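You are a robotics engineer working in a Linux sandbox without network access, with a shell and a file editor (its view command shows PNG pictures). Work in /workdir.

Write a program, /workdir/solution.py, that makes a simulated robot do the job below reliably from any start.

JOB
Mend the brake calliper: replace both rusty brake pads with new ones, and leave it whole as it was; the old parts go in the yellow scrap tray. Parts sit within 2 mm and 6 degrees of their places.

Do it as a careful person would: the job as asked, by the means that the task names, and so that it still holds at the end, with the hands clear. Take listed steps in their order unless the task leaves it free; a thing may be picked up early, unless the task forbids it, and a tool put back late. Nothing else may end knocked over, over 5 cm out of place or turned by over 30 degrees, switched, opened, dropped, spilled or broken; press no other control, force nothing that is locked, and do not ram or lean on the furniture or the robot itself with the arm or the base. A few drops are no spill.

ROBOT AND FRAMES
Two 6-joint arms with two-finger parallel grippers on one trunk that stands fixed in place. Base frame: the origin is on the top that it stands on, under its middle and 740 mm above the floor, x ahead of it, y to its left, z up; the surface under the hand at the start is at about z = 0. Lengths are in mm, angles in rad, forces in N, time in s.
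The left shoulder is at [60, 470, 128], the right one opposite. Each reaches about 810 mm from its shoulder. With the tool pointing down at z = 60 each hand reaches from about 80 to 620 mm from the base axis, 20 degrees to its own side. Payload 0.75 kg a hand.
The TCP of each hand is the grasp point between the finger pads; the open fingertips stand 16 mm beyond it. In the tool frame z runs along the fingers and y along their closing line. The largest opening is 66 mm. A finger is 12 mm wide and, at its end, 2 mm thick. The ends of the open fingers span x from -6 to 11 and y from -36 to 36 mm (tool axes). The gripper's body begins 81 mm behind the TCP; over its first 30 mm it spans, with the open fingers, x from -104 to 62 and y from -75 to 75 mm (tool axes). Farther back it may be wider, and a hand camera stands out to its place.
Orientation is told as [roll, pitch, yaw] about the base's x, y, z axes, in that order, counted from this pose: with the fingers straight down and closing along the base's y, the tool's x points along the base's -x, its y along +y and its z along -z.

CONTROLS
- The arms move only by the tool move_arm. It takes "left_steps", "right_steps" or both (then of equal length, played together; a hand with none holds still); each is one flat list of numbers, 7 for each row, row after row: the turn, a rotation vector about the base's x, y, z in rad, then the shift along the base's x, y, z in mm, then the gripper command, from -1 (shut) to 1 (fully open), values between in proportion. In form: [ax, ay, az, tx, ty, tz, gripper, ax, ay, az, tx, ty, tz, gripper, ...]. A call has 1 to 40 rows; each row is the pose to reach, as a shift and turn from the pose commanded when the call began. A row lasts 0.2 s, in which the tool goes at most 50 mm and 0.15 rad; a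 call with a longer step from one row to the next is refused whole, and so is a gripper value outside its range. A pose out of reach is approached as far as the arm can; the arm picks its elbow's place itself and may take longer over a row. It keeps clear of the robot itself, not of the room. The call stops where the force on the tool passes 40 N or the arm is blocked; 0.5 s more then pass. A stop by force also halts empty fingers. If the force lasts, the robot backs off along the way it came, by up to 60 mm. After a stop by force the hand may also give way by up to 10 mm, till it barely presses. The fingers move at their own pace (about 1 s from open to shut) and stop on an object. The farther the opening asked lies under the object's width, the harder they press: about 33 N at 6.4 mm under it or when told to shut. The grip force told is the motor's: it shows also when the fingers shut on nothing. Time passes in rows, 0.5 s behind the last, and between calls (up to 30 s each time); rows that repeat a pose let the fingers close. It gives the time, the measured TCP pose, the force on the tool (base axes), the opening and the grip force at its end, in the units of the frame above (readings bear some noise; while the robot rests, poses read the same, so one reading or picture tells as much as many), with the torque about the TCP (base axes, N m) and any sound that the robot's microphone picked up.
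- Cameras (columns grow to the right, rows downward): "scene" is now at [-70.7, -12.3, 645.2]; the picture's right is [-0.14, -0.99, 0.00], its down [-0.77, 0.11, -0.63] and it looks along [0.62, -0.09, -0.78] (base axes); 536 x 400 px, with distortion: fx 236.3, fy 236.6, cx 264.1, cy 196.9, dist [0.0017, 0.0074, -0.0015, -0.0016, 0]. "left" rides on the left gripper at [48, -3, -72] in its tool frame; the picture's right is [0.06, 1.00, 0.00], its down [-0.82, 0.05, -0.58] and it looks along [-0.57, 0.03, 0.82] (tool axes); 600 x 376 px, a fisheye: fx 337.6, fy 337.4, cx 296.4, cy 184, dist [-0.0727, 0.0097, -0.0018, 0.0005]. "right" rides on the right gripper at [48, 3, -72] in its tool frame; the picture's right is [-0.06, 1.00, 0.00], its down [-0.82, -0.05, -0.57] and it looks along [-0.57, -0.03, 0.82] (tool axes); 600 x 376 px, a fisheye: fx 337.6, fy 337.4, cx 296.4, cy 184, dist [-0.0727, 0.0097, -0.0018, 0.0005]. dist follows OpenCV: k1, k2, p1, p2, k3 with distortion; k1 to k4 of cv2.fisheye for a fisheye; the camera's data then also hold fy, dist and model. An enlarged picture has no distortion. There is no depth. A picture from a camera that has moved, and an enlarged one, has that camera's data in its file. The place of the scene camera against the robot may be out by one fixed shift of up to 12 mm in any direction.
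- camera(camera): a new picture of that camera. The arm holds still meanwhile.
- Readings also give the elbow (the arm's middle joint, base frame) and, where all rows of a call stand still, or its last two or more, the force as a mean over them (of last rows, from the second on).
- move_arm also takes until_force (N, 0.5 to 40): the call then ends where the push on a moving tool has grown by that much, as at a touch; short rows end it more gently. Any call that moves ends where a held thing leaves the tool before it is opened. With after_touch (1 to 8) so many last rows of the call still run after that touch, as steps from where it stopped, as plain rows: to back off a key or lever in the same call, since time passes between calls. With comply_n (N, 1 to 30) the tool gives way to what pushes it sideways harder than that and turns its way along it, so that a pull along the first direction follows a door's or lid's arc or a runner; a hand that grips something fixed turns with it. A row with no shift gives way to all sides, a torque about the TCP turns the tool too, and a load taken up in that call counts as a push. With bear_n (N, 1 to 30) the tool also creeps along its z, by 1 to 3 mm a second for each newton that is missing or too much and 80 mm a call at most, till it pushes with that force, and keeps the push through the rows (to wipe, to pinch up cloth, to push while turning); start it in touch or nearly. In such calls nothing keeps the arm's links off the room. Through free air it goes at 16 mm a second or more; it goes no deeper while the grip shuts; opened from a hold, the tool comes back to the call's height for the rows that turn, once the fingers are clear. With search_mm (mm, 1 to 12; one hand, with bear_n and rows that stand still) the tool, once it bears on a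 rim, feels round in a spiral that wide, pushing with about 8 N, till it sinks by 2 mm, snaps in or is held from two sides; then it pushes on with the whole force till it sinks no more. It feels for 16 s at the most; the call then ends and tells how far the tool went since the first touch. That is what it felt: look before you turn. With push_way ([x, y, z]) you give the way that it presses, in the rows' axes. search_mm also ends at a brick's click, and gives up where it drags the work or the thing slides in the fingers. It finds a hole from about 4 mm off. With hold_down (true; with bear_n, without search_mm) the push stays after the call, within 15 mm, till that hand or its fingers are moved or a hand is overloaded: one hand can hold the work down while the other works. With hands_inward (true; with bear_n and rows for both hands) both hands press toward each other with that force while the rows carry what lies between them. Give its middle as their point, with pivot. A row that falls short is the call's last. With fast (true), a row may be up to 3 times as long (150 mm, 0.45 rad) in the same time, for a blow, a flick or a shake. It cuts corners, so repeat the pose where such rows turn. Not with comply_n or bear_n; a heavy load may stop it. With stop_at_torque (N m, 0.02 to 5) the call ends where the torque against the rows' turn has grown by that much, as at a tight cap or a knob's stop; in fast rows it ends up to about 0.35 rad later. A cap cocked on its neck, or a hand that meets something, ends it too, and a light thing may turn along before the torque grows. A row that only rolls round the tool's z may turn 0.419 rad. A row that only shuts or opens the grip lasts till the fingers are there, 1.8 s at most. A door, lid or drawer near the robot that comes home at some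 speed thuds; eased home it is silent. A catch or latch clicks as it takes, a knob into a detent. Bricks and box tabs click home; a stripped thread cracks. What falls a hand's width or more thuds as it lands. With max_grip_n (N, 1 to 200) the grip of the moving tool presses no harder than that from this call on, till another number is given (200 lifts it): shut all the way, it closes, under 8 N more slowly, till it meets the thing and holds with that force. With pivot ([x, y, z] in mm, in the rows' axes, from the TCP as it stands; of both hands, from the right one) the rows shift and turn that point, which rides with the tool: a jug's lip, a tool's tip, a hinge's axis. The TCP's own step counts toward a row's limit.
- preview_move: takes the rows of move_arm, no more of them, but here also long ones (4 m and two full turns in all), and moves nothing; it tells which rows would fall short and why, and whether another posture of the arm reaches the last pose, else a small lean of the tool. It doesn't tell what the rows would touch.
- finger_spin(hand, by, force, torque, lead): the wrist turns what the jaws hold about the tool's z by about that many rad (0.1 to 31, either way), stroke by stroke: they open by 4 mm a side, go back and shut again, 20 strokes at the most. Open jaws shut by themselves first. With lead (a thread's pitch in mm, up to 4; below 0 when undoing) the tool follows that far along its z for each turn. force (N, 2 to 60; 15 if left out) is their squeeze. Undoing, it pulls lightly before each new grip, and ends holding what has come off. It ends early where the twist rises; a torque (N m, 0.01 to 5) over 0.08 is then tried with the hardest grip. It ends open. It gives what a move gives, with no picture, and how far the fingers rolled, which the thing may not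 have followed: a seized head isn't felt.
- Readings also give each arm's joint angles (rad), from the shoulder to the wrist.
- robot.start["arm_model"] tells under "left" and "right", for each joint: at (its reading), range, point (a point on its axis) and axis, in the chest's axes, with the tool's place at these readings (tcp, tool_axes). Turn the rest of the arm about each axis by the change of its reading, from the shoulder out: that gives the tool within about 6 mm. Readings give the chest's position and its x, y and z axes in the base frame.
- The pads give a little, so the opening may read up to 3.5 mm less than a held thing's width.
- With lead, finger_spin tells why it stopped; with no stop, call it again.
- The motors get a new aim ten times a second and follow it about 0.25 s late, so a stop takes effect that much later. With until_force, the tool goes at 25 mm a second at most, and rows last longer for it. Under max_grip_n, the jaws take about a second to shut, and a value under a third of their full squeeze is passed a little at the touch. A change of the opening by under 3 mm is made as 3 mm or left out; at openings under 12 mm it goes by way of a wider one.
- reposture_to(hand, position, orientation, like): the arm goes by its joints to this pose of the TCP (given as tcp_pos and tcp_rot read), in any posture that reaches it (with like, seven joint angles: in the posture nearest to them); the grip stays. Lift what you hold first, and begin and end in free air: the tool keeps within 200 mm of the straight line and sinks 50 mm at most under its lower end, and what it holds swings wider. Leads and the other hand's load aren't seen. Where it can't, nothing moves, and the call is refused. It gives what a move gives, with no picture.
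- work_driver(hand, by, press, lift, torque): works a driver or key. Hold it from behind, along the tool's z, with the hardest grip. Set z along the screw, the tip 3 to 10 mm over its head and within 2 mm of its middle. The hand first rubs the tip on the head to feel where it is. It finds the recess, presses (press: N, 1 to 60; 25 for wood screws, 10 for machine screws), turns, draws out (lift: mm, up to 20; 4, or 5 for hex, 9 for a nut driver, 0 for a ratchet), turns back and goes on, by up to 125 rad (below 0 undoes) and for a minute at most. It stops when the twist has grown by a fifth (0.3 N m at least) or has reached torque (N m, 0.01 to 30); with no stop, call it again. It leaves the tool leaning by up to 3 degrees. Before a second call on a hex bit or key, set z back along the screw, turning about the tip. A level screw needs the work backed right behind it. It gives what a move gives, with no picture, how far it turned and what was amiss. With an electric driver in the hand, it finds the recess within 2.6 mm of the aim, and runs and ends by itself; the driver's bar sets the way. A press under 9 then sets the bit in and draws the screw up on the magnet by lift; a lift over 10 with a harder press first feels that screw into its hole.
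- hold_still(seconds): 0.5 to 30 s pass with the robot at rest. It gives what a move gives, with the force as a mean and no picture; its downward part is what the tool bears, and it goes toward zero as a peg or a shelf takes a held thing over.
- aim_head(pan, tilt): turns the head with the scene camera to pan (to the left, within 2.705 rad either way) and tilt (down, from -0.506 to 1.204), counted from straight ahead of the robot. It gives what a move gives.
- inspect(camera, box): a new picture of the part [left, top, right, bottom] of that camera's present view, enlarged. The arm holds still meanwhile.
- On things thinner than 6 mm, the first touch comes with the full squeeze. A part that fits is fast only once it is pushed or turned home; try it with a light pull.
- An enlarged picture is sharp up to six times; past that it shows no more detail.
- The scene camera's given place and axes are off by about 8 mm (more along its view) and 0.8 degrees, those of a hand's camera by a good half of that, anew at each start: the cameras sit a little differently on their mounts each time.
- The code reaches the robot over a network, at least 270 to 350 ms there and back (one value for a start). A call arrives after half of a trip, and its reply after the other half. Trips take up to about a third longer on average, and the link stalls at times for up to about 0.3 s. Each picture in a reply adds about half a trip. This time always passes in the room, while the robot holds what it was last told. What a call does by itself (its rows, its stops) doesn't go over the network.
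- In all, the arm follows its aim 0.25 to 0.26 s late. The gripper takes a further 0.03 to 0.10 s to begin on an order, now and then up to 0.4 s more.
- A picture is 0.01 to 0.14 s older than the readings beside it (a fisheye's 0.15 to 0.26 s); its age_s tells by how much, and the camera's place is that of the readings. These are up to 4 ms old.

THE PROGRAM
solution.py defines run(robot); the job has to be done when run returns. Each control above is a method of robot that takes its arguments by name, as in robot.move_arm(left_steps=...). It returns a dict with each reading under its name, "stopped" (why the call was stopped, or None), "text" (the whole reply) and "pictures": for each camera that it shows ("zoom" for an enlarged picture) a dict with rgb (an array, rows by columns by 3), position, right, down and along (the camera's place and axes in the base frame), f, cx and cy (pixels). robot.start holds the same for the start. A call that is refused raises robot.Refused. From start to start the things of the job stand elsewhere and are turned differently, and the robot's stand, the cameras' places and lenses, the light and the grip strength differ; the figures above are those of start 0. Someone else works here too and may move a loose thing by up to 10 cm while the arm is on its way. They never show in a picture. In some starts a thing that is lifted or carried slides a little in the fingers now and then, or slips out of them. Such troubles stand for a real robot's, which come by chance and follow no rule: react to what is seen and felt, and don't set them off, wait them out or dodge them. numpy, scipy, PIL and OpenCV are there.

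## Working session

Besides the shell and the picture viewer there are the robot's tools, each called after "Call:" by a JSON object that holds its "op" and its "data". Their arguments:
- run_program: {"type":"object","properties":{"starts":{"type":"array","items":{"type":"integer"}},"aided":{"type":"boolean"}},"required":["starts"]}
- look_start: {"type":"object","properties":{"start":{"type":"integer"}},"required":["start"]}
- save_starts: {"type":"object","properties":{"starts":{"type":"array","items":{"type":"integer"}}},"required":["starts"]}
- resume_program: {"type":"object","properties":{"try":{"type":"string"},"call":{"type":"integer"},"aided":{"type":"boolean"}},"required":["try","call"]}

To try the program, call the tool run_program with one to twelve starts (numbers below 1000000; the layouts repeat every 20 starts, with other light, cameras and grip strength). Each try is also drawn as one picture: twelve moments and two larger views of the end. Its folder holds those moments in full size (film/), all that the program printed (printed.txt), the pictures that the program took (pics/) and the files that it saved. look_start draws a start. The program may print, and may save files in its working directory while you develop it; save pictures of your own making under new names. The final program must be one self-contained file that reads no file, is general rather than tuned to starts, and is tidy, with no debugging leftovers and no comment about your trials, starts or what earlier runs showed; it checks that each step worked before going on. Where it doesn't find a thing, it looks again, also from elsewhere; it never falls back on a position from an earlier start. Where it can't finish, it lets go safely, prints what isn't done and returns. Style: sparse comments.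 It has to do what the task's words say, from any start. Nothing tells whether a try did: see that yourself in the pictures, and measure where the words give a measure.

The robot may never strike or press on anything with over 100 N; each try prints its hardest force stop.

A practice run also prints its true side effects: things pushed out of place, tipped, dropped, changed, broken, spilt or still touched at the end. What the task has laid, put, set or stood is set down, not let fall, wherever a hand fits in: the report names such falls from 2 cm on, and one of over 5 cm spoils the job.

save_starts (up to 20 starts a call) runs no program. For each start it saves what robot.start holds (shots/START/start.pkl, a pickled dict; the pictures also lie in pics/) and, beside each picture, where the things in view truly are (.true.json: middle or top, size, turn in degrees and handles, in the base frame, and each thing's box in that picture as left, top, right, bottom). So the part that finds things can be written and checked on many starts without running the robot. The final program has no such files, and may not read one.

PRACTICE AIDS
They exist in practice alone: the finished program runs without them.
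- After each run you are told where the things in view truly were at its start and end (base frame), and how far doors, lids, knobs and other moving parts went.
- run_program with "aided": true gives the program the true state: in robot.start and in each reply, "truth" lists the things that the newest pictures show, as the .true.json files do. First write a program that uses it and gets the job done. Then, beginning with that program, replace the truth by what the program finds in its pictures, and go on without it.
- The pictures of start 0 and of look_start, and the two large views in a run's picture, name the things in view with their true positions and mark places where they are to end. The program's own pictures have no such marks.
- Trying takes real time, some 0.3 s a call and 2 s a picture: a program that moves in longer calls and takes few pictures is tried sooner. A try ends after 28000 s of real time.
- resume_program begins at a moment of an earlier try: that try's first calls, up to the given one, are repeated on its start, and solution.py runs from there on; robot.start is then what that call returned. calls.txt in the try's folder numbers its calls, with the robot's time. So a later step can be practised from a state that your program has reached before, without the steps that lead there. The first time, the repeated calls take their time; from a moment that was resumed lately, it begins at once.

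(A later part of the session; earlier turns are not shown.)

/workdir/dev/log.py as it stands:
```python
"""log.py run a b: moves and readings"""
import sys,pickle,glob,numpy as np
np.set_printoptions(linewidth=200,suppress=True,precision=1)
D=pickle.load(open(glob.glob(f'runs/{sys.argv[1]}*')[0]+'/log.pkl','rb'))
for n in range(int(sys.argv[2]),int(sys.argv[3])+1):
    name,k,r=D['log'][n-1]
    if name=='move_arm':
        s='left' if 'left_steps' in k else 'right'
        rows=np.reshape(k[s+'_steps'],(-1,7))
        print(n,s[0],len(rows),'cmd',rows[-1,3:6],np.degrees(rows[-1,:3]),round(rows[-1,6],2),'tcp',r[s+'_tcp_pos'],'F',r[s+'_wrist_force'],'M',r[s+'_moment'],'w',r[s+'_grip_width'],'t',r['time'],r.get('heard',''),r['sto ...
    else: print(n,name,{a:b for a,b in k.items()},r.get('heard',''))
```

View /workdir/runs/039_start189/film.png

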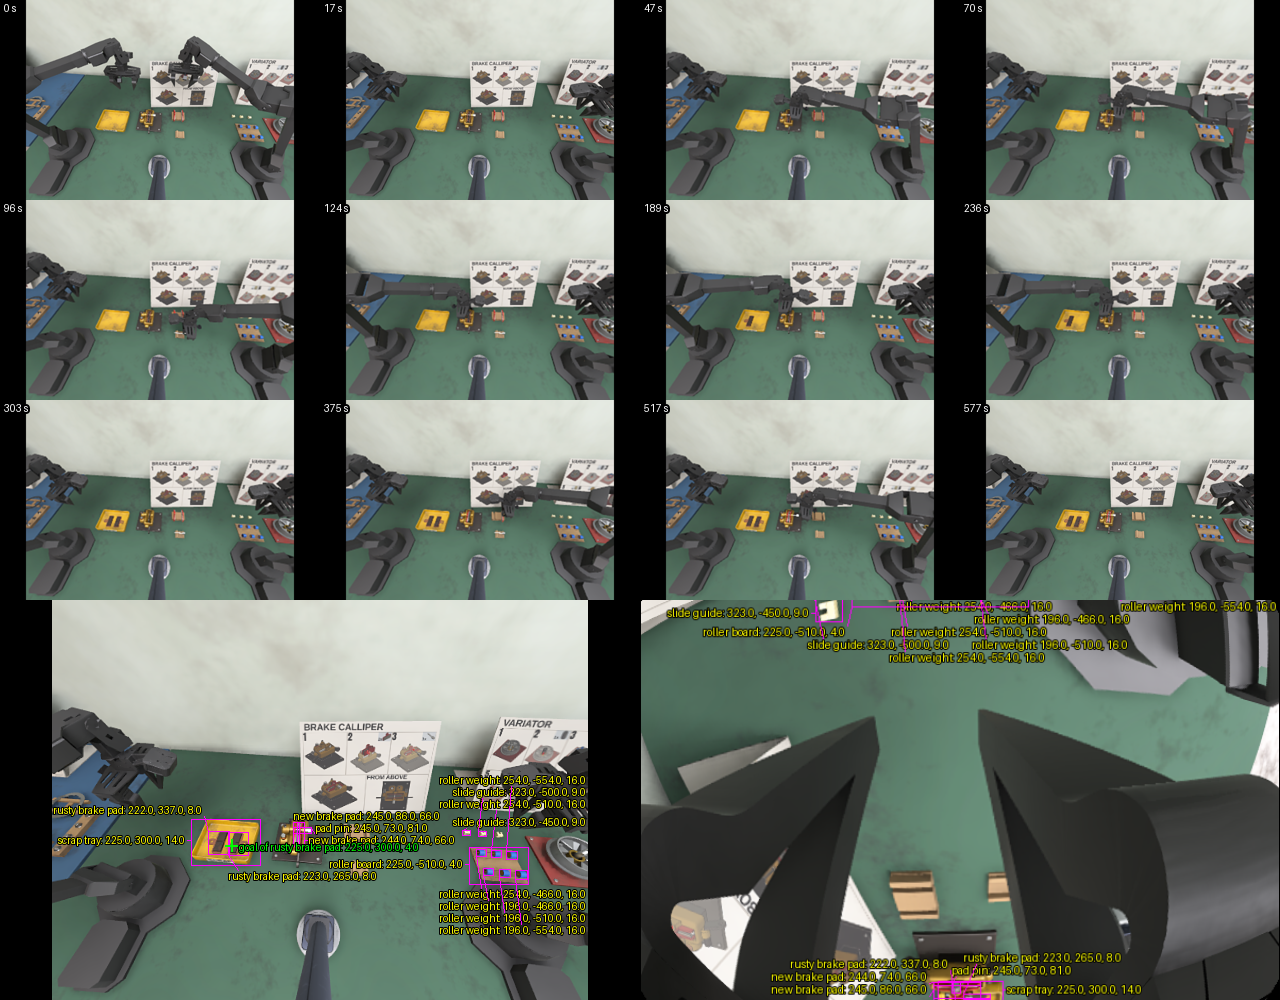

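```bash
cd /workdir && python3 dev/log.py 039_start187 124 134 | cut -c1-200; echo; python3 dev/log.py 039_start188 100 111 | cut -c1-200; echo; python3 dev/log.py 039_start189 132 142 | cut -c1-200; echo; python3 dev/log.py 039_start189 322 388 | cut -c1-200
```

```text
124 l 1 cmd [-0.8  1.1 -4.1] [ 0.4  0.2 -0.1] 0.0 tcp [295.5, -25.5, 101.8] F [-3.1, 5.4, -0.6] M [-0.13, -0.02, -0.03] w 32.6 t 191.2  
125 l 1 cmd [-0.4  0.2 -1.1] [ 0.2  0.1 -0. ] 0.0 tcp [295.6, -25.0, 101.5] F [-0.9, 1.9, 0.2] M [0.06, 0.1, -0.07] w 32.6 t 192.2  
126 l 1 cmd [-0.3 -0.3 -0.8] [0.  0.1 0.1] 0.0 tcp [295.5, -25.1, 100.0] F [-3.0, 5.3, 0.7] M [0.03, 0.09, -0.07] w 32.6 t 193.2  
127 inspect {'camera': 'left', 'box': [121, 0, 497, 376]} 
128 l 2 cmd [0. 0. 0.] [0. 0. 0.] -1.0 tcp [295.2, -24.8, 98.7] F [-4.6, 9.5, -0.2] M [-0.09, -0.07, -0.03] w 19.5 t 195.7  
129 inspect {'camera': 'left', 'box': [121, 0, 497, 376]} 
130 l 6 cmd [ 0.9 -1.5 21.2] [-1.1 -0.7 -0.2] -1.0 tcp [295.4, -25.3, 104.3] F [-0.4, 2.1, -4.6] M [-0.08, -0.06, -0.09] w 19.5 t 198.7  
131 l 6 cmd [ 1.6 -0.2 12.5] [-0.8 -0.3  0.1] -1.0 tcp [296.0, -27.5, 116.2] F [5.7, -10.0, -1.2] M [0.19, 0.18, -0.09] w 19.8 t 200.7  
132 l 7 cmd [-0.6  2.1  8.8] [ 0.4  0.1 -0.3] -1.0 tcp [294.9, -26.0, 126.5] F [2.2, -5.0, 1.2] M [0.09, 0.07, -0.01] w 0.0 t 203.5  stopped in row 7 (left hand): the held thing left the tool; the com
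133 hold_still {'seconds': 1} 
134 l 2 cmd [0. 0. 0.] [0. 0. 0.] -0.64 tcp [295.0, -26.3, 126.5] F [3.7, -5.3, 1.2] M [0.08, 0.1, -0.03] w 12.2 t 206.8  

100 l 1 cmd [-0.3  1.2 -0.5] [ 0.1 -0.  -0.3] 0.0 tcp [291.8, 30.2, 88.1] F [-0.2, 1.3, -2.8] M [-0.11, -0.01, -0.03] w 33.0 t 140.0  
101 l 1 cmd [ 0.1 -0.7  1.1] [-0.2 -0.1 -0.2] 0.0 tcp [293.2, 30.0, 88.6] F [1.3, -1.7, -2.6] M [-0.03, 0.02, -0.04] w 33.0 t 141.2  
102 l 1 cmd [-0.8  0.2  0.1] [-0.1  0.2 -0.1] 0.0 tcp [293.3, 30.0, 88.6] F [1.7, -1.5, -3.7] M [0.01, -0.06, -0.06] w 33.0 t 142.3  
103 l 1 cmd [-0.9  0.1  0.1] [-0.1  0.2 -0.1] 0.0 tcp [291.3, 27.9, 90.5] F [3.3, -5.9, -1.5] M [0.14, 0.01, 0.01] w 33.0 t 143.4  
104 l 1 cmd [ 0.2  1.3 -1.6] [ 0.4 -0.   0.3] 0.0 tcp [291.8, 29.3, 90.3] F [2.5, -4.5, -1.9] M [-0.11, -0.03, -0.06] w 33.0 t 144.5  
105 inspect {'camera': 'left', 'box': [131, 0, 507, 376]} 
106 l 2 cmd [0. 0. 0.] [0. 0. 0.] -1.0 tcp [292.0, 29.5, 90.3] F [2.4, -4.8, -0.7] M [-0.06, 0.0, -0.01] w 19.6 t 147.4  
107 inspect {'camera': 'left', 'box': [131, 0, 507, 376]} 
108 l 6 cmd [ 1.6 -3.  15.3] [-0.7 -0.4  0.1] -1.0 tcp [291.9, 29.3, 98.1] F [-1.0, 0.7, -5.1] M [-0.06, -0.07, 0.06] w 19.6 t 150.6  
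109 l 6 cmd [ 0.4 -0.6 10.7] [-0.3 -0.2  0.1] -1.0 tcp [293.7, 26.3, 109.5] F [0.0, -1.1, 0.9] M [0.17, 0.0, 0.01] w 0.0 t 153.0  stopped in row 5 (left hand): the held thing left the tool; the comman
110 hold_still {'seconds': 1} 
111 l 2 cmd [0. 0. 0.] [0. 0. 0.] -0.64 tcp [293.8, 26.2, 109.5] F [0.6, -1.8, -0.1] M [0.12, 0.01, 0.02] w 12.1 t 156.4  

132 l 1 cmd [-0.7  0.3  0.5] [ 0.1  0.  -0. ] 0.0 tcp [247.1, 71.2, 92.3] F [2.9, -6.3, -2.3] M [0.02, -0.06, -0.05] w 32.7 t 203.8  
133 inspect {'camera': 'left', 'box': [124, 0, 500, 376]} 
134 l 1 cmd [-0.9  1.2 -0.1] [ 0.2  0.1 -0.1] 0.0 tcp [245.6, 72.4, 92.1] F [2.7, -3.7, -1.5] M [-0.04, -0.08, 0.05] w 32.7 t 206.0  
135 l 1 cmd [2.2 0.3 0.8] [-0.2 -0.1  0.2] 0.0 tcp [246.3, 71.6, 93.2] F [4.2, -5.8, -2.0] M [0.13, 0.08, 0.03] w 32.7 t 207.0  
136 inspect {'camera': 'left', 'box': [126, 0, 502, 376]} 
137 l 2 cmd [0. 0. 0.] [0. 0. 0.] -1.0 tcp [245.8, 71.2, 94.5] F [3.4, -6.6, 0.3] M [0.1, -0.01, 0.02] w 19.5 t 209.5  
138 inspect {'camera': 'left', 'box': [128, 0, 504, 376]} 
139 l 6 cmd [ 1.3 -2.  12.5] [-0.3 -0.2  0.3] -1.0 tcp [245.7, 71.6, 101.9] F [0.5, -1.2, -6.2] M [-0.16, -0.04, 0.07] w 19.5 t 212.6  
140 l 6 cmd [-0.3 -1.2 10.2] [-0.4 -0.2 -0. ] -1.0 tcp [246.4, 69.5, 112.3] F [0.9, -2.8, 1.4] M [0.12, 0.03, -0.02] w 0.0 t 214.9  stopped in row 6 (left hand): the held thing left the tool; the comm
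141 hold_still {'seconds': 1} 
142 l 2 cmd [0. 0. 0.] [0. 0. 0.] -0.64 tcp [246.6, 69.6, 112.3] F [-0.5, -0.1, 0.3] M [-0.08, 0.01, 0.03] w 12.0 t 218.2  

322 r 3 cmd [-0.6  5.3 -0. ] [ 0.  -0.4 -0.1] -1.0 tcp [243.8, 16.4, 90.2] F [-2.8, -13.4, 1.1] M [0.12, 0.11, 0.1] w 12.3 t 484.7  
323 r 4 cmd [-3.   5.2  1.2] [ 0.5 -0.   0.4] -1.0 tcp [244.0, 18.2, 89.9] F [-2.2, -14.5, 1.1] M [-0.16, 0.08, -0.04] w 12.3 t 486.4  
324 r 4 cmd [-4.4  4.9  1.6] [0.4 0.  0.7] -1.0 tcp [243.8, 22.6, 89.6] F [-2.0, -15.5, -0.9] M [0.12, -0.05, -0.05] w 12.3 t 488.0  
325 r 4 cmd [-0.9  4.8  0.6] [-0.1 -0.1  0.3] -1.0 tcp [243.8, 23.7, 89.8] F [-3.2, -20.6, 0.3] M [0.18, 0.06, 0.02] w 12.3 t 489.7  
326 r 4 cmd [-5.1  4.9  2. ] [ 0.6 -0.   0.7] -1.0 tcp [243.8, 24.4, 89.8] F [-1.3, -16.6, 1.5] M [-0.4, 0.02, -0.31] w 12.3 t 491.4  
327 inspect {'camera': 'right', 'box': [178, 94, 355, 270]} 
328 r 4 cmd [-5.7  4.9  3. ] [0.7 0.1 0.8] -1.0 tcp [243.7, 24.6, 89.8] F [-1.4, -25.4, 0.1] M [-0.39, -0.02, -0.25] w 12.3 t 493.8  
329 inspect {'camera': 'right', 'box': [178, 93, 355, 270]} 
330 r 4 cmd [-6.1  4.8  4.1] [ 0.8 -0.   0.9] -1.0 tcp [243.4, 26.0, 90.2] F [-1.5, -30.1, -2.2] M [-0.16, -0.08, -0.11] w 12.3 t 496.2  
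331 inspect {'camera': 'right', 'box': [178, 93, 355, 270]} 
332 r 4 cmd [-5.3  5.1  2.2] [0.7 0.  0.6] -1.0 tcp [243.0, 28.9, 90.7] F [-1.0, -32.6, -3.2] M [-0.11, -0.06, -0.09] w 12.3 t 498.6  
333 inspect {'camera': 'right', 'box': [178, 92, 355, 269]} 
334 r 3 cmd [ 30.4 -24.2 -10.4] [-3.7  0.2 -4.7] -1.0 tcp [243.2, 29.2, 91.0] F [0.5, 2.1, -1.7] M [-0.2, 0.01, -0.02] w 12.3 t 500.8  
335 inspect {'camera': 'right', 'box': [136, 0, 512, 376]} 
336 inspect {'camera': 'right', 'box': [174, 82, 357, 265]} 
337 r 2 cmd [0. 0. 0.] [0. 0. 0.] -0.26 tcp [243.0, 29.2, 90.9] F [-1.0, -5.5, -1.8] M [0.02, -0.05, 0.15] w 24.3 t 503.7  
338 r 4 cmd [ 0.2  0.2 35. ] [ 0.3 -0.1  0.1] -0.26 tcp [243.8, 30.3, 115.7] F [1.0, 0.2, -4.2] M [0.08, -0.07, -0.03] w 24.3 t 505.3  
339 inspect {'camera': 'right', 'box': [156, 0, 532, 376]} 
340 inspect {'camera': 'right', 'box': [225, 51, 394, 219]} 
341 r 7 cmd [ 10.3 -29.8  -9.5] [10.7 29.5  1.8] -0.85 tcp [252.7, 4.9, 113.9] F [4.7, 9.7, -0.9] M [-0.15, 0.02, -0.02] w 4.8 t 509.0  
342 r 1 cmd [-2.6 -0.9 -2.3] [0.3 0.1 1.1] -0.85 tcp [248.6, 4.6, 111.2] F [3.5, 10.7, 0.8] M [-0.11, -0.02, -0.06] w 4.8 t 510.1  
343 inspect {'camera': 'right', 'box': [92, 0, 468, 376]} 
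344 r 1 cmd [ -3.3   1.  -32.8] [-0.9 -0.1  0.7] -0.85 tcp [249.3, 2.7, 91.4] F [1.1, 0.4, 3.2] M [-0.05, 0.07, -0.07] w 4.8 t 511.8  
345 r 1 cmd [ 1.   2.8 -0.2] [ 0.  -0.1 -0.2] -0.85 tcp [248.2, 2.1, 85.5] F [-3.4, -8.2, -1.1] M [0.1, 0.05, -0.11] w 4.8 t 512.9  
346 r 1 cmd [1.  1.6 1.3] [ 0.2 -0.2 -0.1] -0.85 tcp [249.3, 2.9, 86.8] F [-3.6, -8.4, -0.9] M [0.0, 0.06, 0.03] w 4.8 t 514.0  
347 r 1 cmd [0.3 1.1 0.5] [ 0.  -0.  -0.1] -0.85 tcp [250.0, 4.5, 86.8] F [-2.6, -8.4, -0.6] M [0.05, -0.01, 0.05] w 4.8 t 515.0  
348 inspect {'camera': 'right', 'box': [101, 0, 477, 376]} 
349 r 3 cmd [0.1 4.9 0.2] [-0.  -0.  -0.1] -0.85 tcp [250.3, 9.9, 87.3] F [-3.3, -8.8, -0.5] M [0.09, -0.04, 0.04] w 4.8 t 517.1  
350 r 3 cmd [-0.1  5.4  0. ] [-0. -0. -0.] -0.85 tcp [252.0, 10.5, 84.6] F [-4.9, -13.6, -0.8] M [0.11, -0.04, 0.05] w 4.8 t 518.6  
351 r 5 cmd [-5.3  5.6 11. ] [ 1.5 -0.4  0.5] -0.85 tcp [252.5, 10.7, 85.1] F [-1.5, -15.3, -4.6] M [0.13, -0.03, 0.06] w 4.8 t 520.5  
352 r 5 cmd [-6.   4.8  5. ] [ 0.9 -0.3  0.9] -0.85 tcp [252.4, 10.8, 85.3] F [0.5, -10.2, -2.2] M [-0.4, 0.04, 0.04] w 4.8 t 522.3  
353 r 6 cmd [-5.9  4.5  2.5] [ 0.7 -0.   0.5] -0.85 tcp [252.1, 10.9, 85.1] F [0.1, -18.8, -1.5] M [-0.24, 0.08, 0.17] w 4.8 t 524.4  
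354 r 6 cmd [-5.5  4.   1.9] [ 0.6 -0.1  0.6] -0.85 tcp [250.9, 12.5, 85.4] F [2.4, -14.0, -2.6] M [-0.53, 0.12, 0.14] w 4.5 t 526.4  
355 r 5 cmd [-3.3  5.2  2.7] [0.6 0.  0. ] -0.85 tcp [250.7, 12.7, 85.4] F [-3.4, -31.7, -9.9] M [-0.04, -0.34, 0.13] w 4.5 t 528.3  
356 r 5 cmd [-5.2  4.4  2.6] [ 0.7 -0.2  0.9] -0.85 tcp [250.4, 12.9, 85.4] F [-0.4, -28.5, -7.5] M [-0.41, -0.17, 0.07] w 4.2 t 530.1  
357 r 5 cmd [-2.5  3.5  2.6] [ 0.7 -0.1  0.2] -0.85 tcp [250.6, 13.4, 85.5] F [-2.4, -38.5, -9.7] M [-0.18, -0.31, 0.0] w 4.2 t 532.0  
358 r 3 cmd [ 37.9 -34.1 -21.6] [-6.  -0.8 -3. ] -0.85 tcp [251.8, 13.0, 85.8] F [-0.9, -3.1, -2.3] M [0.07, 0.03, 0.05] w 4.8 t 533.4  
359 r 2 cmd [ 0.7 -9.2 -4.2] [-0.9 -0.1  0. ] -0.85 tcp [252.1, 8.5, 81.8] F [4.1, 10.2, -0.8] M [-0.1, 0.07, -0.07] w 4.8 t 534.7  
360 r 5 cmd [-3.  18.3 31.8] [ 1.4  1.9 -1. ] -0.2 tcp [253.2, 22.2, 121.4] F [-4.3, -9.6, -1.6] M [0.02, -0.13, 0.11] w 26.7 t 536.5  
361 inspect {'camera': 'right', 'box': [103, 0, 479, 376]} 
362 inspect {'camera': 'right', 'box': [222, 43, 362, 183]} 
363 r 1 cmd [ -0.3 -18.5  -2.7] [0.4 0.1 0.1] -0.85 tcp [250.5, 8.3, 111.6] F [3.7, 10.9, -1.3] M [-0.11, 0.02, -0.07] w 5.4 t 539.5  
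364 inspect {'camera': 'right', 'box': [99, 0, 475, 376]} 
365 r 1 cmd [ -2.5  -0.4 -33.1] [-0.7  0.3  0.4] -0.85 tcp [250.3, 7.0, 92.2] F [0.8, 0.6, 3.5] M [-0.08, -0.05, -0.01] w 5.4 t 541.2  
366 r 1 cmd [-0.   3.   0.5] [ 0.2 -0.1  0.2] -0.85 tcp [250.4, 7.7, 89.3] F [-1.9, -2.9, 0.7] M [-0.1, 0.05, -0.04] w 5.4 t 542.3  
367 r 1 cmd [-0.7 -0.  -1. ] [-0.2  0.1 -0.1] -0.85 tcp [250.3, 8.1, 89.3] F [-0.2, -2.2, 2.6] M [-0.09, -0.01, -0.02] w 5.4 t 543.4  
368 r 1 cmd [-0.4 -0.3 -0.9] [-0.2  0.1 -0. ] -0.85 tcp [249.1, 6.5, 86.1] F [-1.4, -5.7, 0.2] M [-0.04, -0.01, 0.12] w 5.4 t 544.4  
369 r 1 cmd [0.7 1.  4.3] [ 0.6 -0.3  0.1] -0.85 tcp [248.7, 7.4, 86.6] F [-3.0, -7.9, -0.4] M [0.08, 0.03, 0.02] w 5.4 t 545.5  
370 r 1 cmd [ 2.3 -0.5  2.4] [ 0.3 -0.1 -0.1] -0.85 tcp [249.2, 8.2, 86.9] F [0.6, 2.4, -0.2] M [-0.11, -0.03, 0.04] w 5.4 t 546.5  
371 inspect {'camera': 'right', 'box': [99, 0, 475, 376]} 
372 r 3 cmd [-1.9  5.8 -6.2] [-0.7  0.5 -0.1] -0.85 tcp [249.1, 11.6, 84.7] F [-3.0, -8.2, -1.4] M [0.08, -0.01, 0.08] w 5.4 t 548.6  
373 r 4 cmd [-1.4  5.   1.9] [ 0.2 -0.1  0.2] -0.85 tcp [248.2, 13.1, 83.5] F [-4.3, -15.0, 0.0] M [0.1, 0.02, -0.04] w 5.4 t 550.3  
374 r 6 cmd [-0.7  4.4  4.9] [ 0.8 -0.2  0.1] -0.85 tcp [248.9, 13.4, 84.3] F [-6.5, -18.7, -1.6] M [0.07, -0.09, -0.03] w 5.4 t 552.4  
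375 r 5 cmd [-3.3  4.4  3.7] [ 0.8 -0.2  0.4] -0.85 tcp [249.1, 13.4, 84.4] F [-7.2, -25.2, -1.8] M [0.12, -0.05, 0.05] w 5.4 t 554.2  
376 r 5 cmd [-4.1  4.6  5. ] [ 1.  -0.1  0.4] -0.85 tcp [249.1, 13.5, 84.4] F [-4.8, -23.6, -1.2] M [-0.21, 0.02, 0.06] w 5.4 t 556.1  
377 r 5 cmd [-4.7  4.6  3.9] [ 0.9 -0.3  0.8] -0.85 tcp [248.8, 13.9, 84.5] F [-3.2, -22.0, -1.8] M [-0.43, 0.16, 0.07] w 5.4 t 558.0  
378 r 5 cmd [-4.9  4.5  0.5] [0.5 0.1 0.3] -0.85 tcp [248.2, 16.2, 85.0] F [-2.1, -25.6, -2.9] M [-0.48, 0.2, 0.14] w 5.4 t 559.9  
379 r 5 cmd [-3.   4.2 -3.6] [-0.2  0.2  0.2] -0.85 tcp [248.3, 21.8, 84.2] F [-4.1, -29.5, -2.7] M [-0.02, 0.01, 0.08] w 5.4 t 561.7  
380 r 6 cmd [ 0.5  4.9 -0.5] [-0.1 -0.  -0.1] -0.85 tcp [248.2, 28.1, 84.1] F [-3.9, -30.0, -3.4] M [0.12, -0.04, 0.05] w 5.4 t 563.8  
381 r 6 cmd [ 1.2  5.  -0.8] [-0.2 -0.  -0.1] -0.85 tcp [248.5, 29.9, 83.9] F [-7.5, -38.1, -1.3] M [0.26, -0.03, 0.04] w 5.4 t 565.8 snap 
382 r 3 cmd [ 22.4 -25.9 -17.8] [-4.5  0.6 -2. ] -0.85 tcp [249.0, 29.7, 83.6] F [-1.7, -5.6, 3.0] M [-0.07, 0.01, 0.1] w 5.4 t 567.3  
383 r 2 cmd [-0.9 -8.1  3.4] [ 0.  -0.2  0.4] -0.85 tcp [247.6, 24.9, 76.6] F [3.8, 10.1, -0.8] M [-0.15, 0.0, -0.03] w 5.4 t 568.5  
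384 r 5 cmd [-0.7 18.9 35.2] [ 1.2 -0.3 -0.7] -0.2 tcp [250.0, 38.9, 117.4] F [-3.8, -8.7, -1.7] M [0.07, 0.0, 0.03] w 26.4 t 570.4  
385 inspect {'camera': 'right', 'box': [90, 0, 466, 376]} 
386 inspect {'camera': 'right', 'box': [210, 50, 352, 191]} 
387 l 1 cmd [ 1.9  0.3 -2.4] [0.8 0.6 0.3] 1.0 tcp [233.3, 430.0, 213.9] F [-2.3, 2.2, -4.0] M [-0.09, -0.05, -0.11] w 66.0 t 572.9  
388 r 18 cmd [ -20.7 -472.7   99.6] [-19.4   1.2   0.1] -0.2 tcp [229.8, -426.2, 229.1] F [3.5, 2.0, 2.9] M [0.1, -0.05, -0.11] w 26.4 t 577.3  
```

```bash
cd /workdir && cat dev/build.py && python3 dev/build.py clean && wc -l solution.py && awk 'length>120' solution.py; sed -n 1,145p solution.py; echo ......; grep -n "#" solution.py | grep -v -- "# --"; grep -nE "print|open\(|pickle|truth|import " solution.py
```

```text
import glob,sys
s='\n\n\n'.join(open(f).read().strip('\n') for f in sorted(glob.glob('/workdir/src/*.py')))+'\n'
if 'clean' not in sys.argv: s+=f"\n_DROPS = {sys.argv[1] if len(sys.argv)>1 else '{}'}\n"+open('/workdir/dev/debug.py').read()
open('/workdir/solution.py','w').write(s)
compile(s,'solution.py','exec'); print(len(s.splitlines()),'lines')
1483 lines
1483 solution.py
"""Replace the two pads of a brake calliper.

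Every part is found by fitting a 3D model to the camera pictures, and the hands are steered by those fits.
Frames are 4x4 matrices, lengths are in mm.
"""
from itertools import product

import cv2
import numpy as np
from scipy.spatial import ConvexHull
from scipy.spatial.transform import Rotation

inv, norm, rad = np.linalg.inv, np.linalg.norm, np.radians
X, Y, Z = np.eye(3)


# ---------------------------------------------------------------- frames

def frame(R, p=(0, 0, 0)):
    T = np.eye(4)
    T[:3, :3], T[:3, 3] = R, p
    return T


def shift(*p):
    return frame(np.eye(3), np.ravel(p))


def turn(v):
    return frame(Rotation.from_rotvec(v).as_matrix())


def rotvec(T):
    return Rotation.from_matrix(T[:3, :3]).as_rotvec()


def apply(T, P):
    return np.asarray(P, float) @ T[:3, :3].T + T[:3, 3]


def unit(v):
    return v / np.maximum(norm(v, axis=-1, keepdims=True), 1e-12)


def offset(A, B):
    """Shift and turn, in the common frame, that take A to B."""
    return np.r_[B[:3, 3] - A[:3, 3], rotvec(B @ inv(A))]


def nudge(T, d):
    return frame((turn(d[3:]) @ T)[:3, :3], T[:3, 3] + d[:3])


def heading(T):
    return np.arctan2(T[1, 0], T[0, 0])


# ---------------------------------------------------------------- models

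OTHER, GREEN, IRON, BLACK, STEEL, LINING, GOLD, YELLOW, RUST, RED, WOOD, MIRROR, MASK = range(13)
# Mean and spread of log(r/g), log(g/b) and log brightness.
COLOURS = np.array([
    [0, 0, 0, 1, 1, 1],
    [-0.28, 0.13, 4.5, 0.09, 0.09, 0.7],
    [0.03, 0.02, 4.3, 0.07, 0.08, 0.55],
    [0.04, 0.10, 3.8, 0.10, 0.30, 0.45],
    [0.00, 0.03, 5.1, 0.09, 0.11, 0.6],
    [0.05, 0.05, 4.5, 0.08, 0.09, 0.8],
    [0.21, 0.70, 4.5, 0.09, 0.22, 0.8],
    [0.18, 0.95, 5.0, 0.12, 0.45, 0.6],
    [0.41, 0.36, 4.2, 0.10, 0.16, 0.7],
    [0.95, 0.12, 4.3, 0.32, 0.17, 0.8],
    [0.18, 0.26, 4.9, 0.06, 0.08, 0.6],
    [-0.08, 0.06, 4.6, 0.20, 0.15, 1.0],
    [0, 0, 0, 1, 1, 1]], np.float32)


def prism(outline, axis, lo, hi):
    outline = np.asarray(outline, float)
    return np.vstack([np.insert(outline, axis, h, 1) for h in (lo, hi)])


def box(x0, x1, y0, y1, z0, z1):
    return prism([(x0, y0), (x1, y0), (x1, y1), (x0, y1)], 2, z0, z1)


def lathe(a, b, axis, profile, sides=24, phase=0.0):
    t = phase + np.arange(sides) * 2 * np.pi / sides
    return np.vstack([np.insert(np.c_[a + r * np.cos(t), b + r * np.sin(t)], axis, h, 1) for h, r in profile])


def mirrored(half):
    return np.vstack([half, np.multiply(half, [-1, 1])])


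def rounded(hx, hy, z0, z1, r):
    ball = lathe(0, 0, 2, [(r * np.sin(a), r * np.cos(a)) for a in rad(np.arange(-90, 91, 22.5))], 16)
    return np.vstack([ball + corner for corner in box(r - hx, hx - r, r - hy, hy - r, z0 + r, z1 - r)])


class Body:
    """A union of convex solids, each (points, colour); those in `hiding` only hide what lies behind them."""

    def __init__(self, solids, hiding=()):
        self.shape, self.solids, edges = solids, [], []
        for k, (points, colour) in enumerate([*solids, *hiding]):
            hull = ConvexHull(points)
            planes = hull.equations[np.unique(hull.equations.round(4), axis=0, return_index=True)[1]]
            middle = (points.max(0) + points.min(0)) / 2
            self.solids.append((planes, colour, middle, norm(points - middle, axis=1).max()))
            for face, (corners, beside) in enumerate(zip(hull.simplices, hull.neighbors)):
                for c, other in enumerate(beside):
                    n1, n2 = hull.equations[face, :3], hull.equations[other, :3]
                    if k < len(solids) and other > face and n1 @ n2 < 0.99999:
                        edges.append(np.r_[points[np.delete(corners, c)].ravel(), n1, n2])
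        self.edges = np.array(edges)
        self.points = np.linspace(self.edges[:, :3], self.edges[:, 3:6], 12).reshape(-1, 3)
        self.corners = box(*np.c_[self.points.min(0), self.points.max(0)].ravel())
        self.middle = self.corners.mean(0)

    def gap(self, P):
        """About how far the nearest of the points keeps off the body."""
        return min((P @ planes[:, :3].T + planes[:, 3]).max(1).min() for planes, *_ in self.solids)

    def cast(self, eye, rays):
        far, colours, normals = np.full(len(rays), np.inf), np.zeros(len(rays), int), np.zeros((len(rays), 3))
        for planes, colour, middle, radius in self.solids:
            v = middle - eye
            near = np.flatnonzero(v @ v - (rays @ v) ** 2 < radius ** 2)
            slope = rays[near] @ planes[:, :3].T
            slope[np.abs(slope) < 1e-9] = 1e-9
            t = -(planes[:, :3] @ eye + planes[:, 3]) / slope
            entry = np.where(slope < 0, t, -np.inf)
            t_in, t_out = entry.max(1), np.where(slope > 0, t, np.inf).min(1)
            hit = (t_in < t_out) & (t_in > 0) & (t_in < far[near])
            k = near[hit]
            far[k], colours[k], normals[k] = t_in[hit], colour, planes[entry[hit].argmax(1), :3]
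        return far, colours, normals


def calliper_model():
    """Origin under the middle of the base plate; the pin enters along +y."""
    housing = rounded(47.2, 26, 30, 64.3, 6.9)
    solids = [(box(-64, 64, -74.1, 74.1, 0.3, 7.6), IRON),
              (lathe(-18, 40, 2, [(69, 7), (74, 7)], 6), STEEL),
......
61:# Mean and spread of log(r/g), log(g/b) and log brightness.
197:# The pin's origin is under its head, and it points along +y.
206:# Where a part can be gripped, the proper place first: point, closing axis and width.
478:STIFFNESS = np.array([65, 200, 270, 80, 100, 12]) * 1000.0  # N mm / rad
612:        # A miss in free air is sag, and is made up for from then on; after a short move it is partly scatter.
667:            self.wait()  # The hand has crept on since its last reading.
932:            # The wrist may have to roll the long way round.
1034:            # The head looks the same every sixth of a turn.
1068:            # This deep, the fingers are round the part and touch what it lies on.
1100:            # A pad that is let go too upright stays standing on its edge.
1143:        # To bring a part to its seat, the hand's camera has to be at the end that has the head or the ear.
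1276:            # The arm is let relax as soon as the pin is past its tight stretch.
1374:        # From close by the tray's ends are out of view.
6:from itertools import product
8:import cv2
9:import numpy as np
10:from scipy.spatial import ConvexHull
11:from scipy.spatial.transform import Rotation
648:    def open(self, width):
1075:        arm.open(0)
1088:        arm.open(arm.opening + 12)
1422:                arm.open(arm.opening + 12)
1482:            print('Gave up:', trouble)
1483:    print('Not done: ' + ', '.join(job.undone()) if job.undone() else 'Done.')
```

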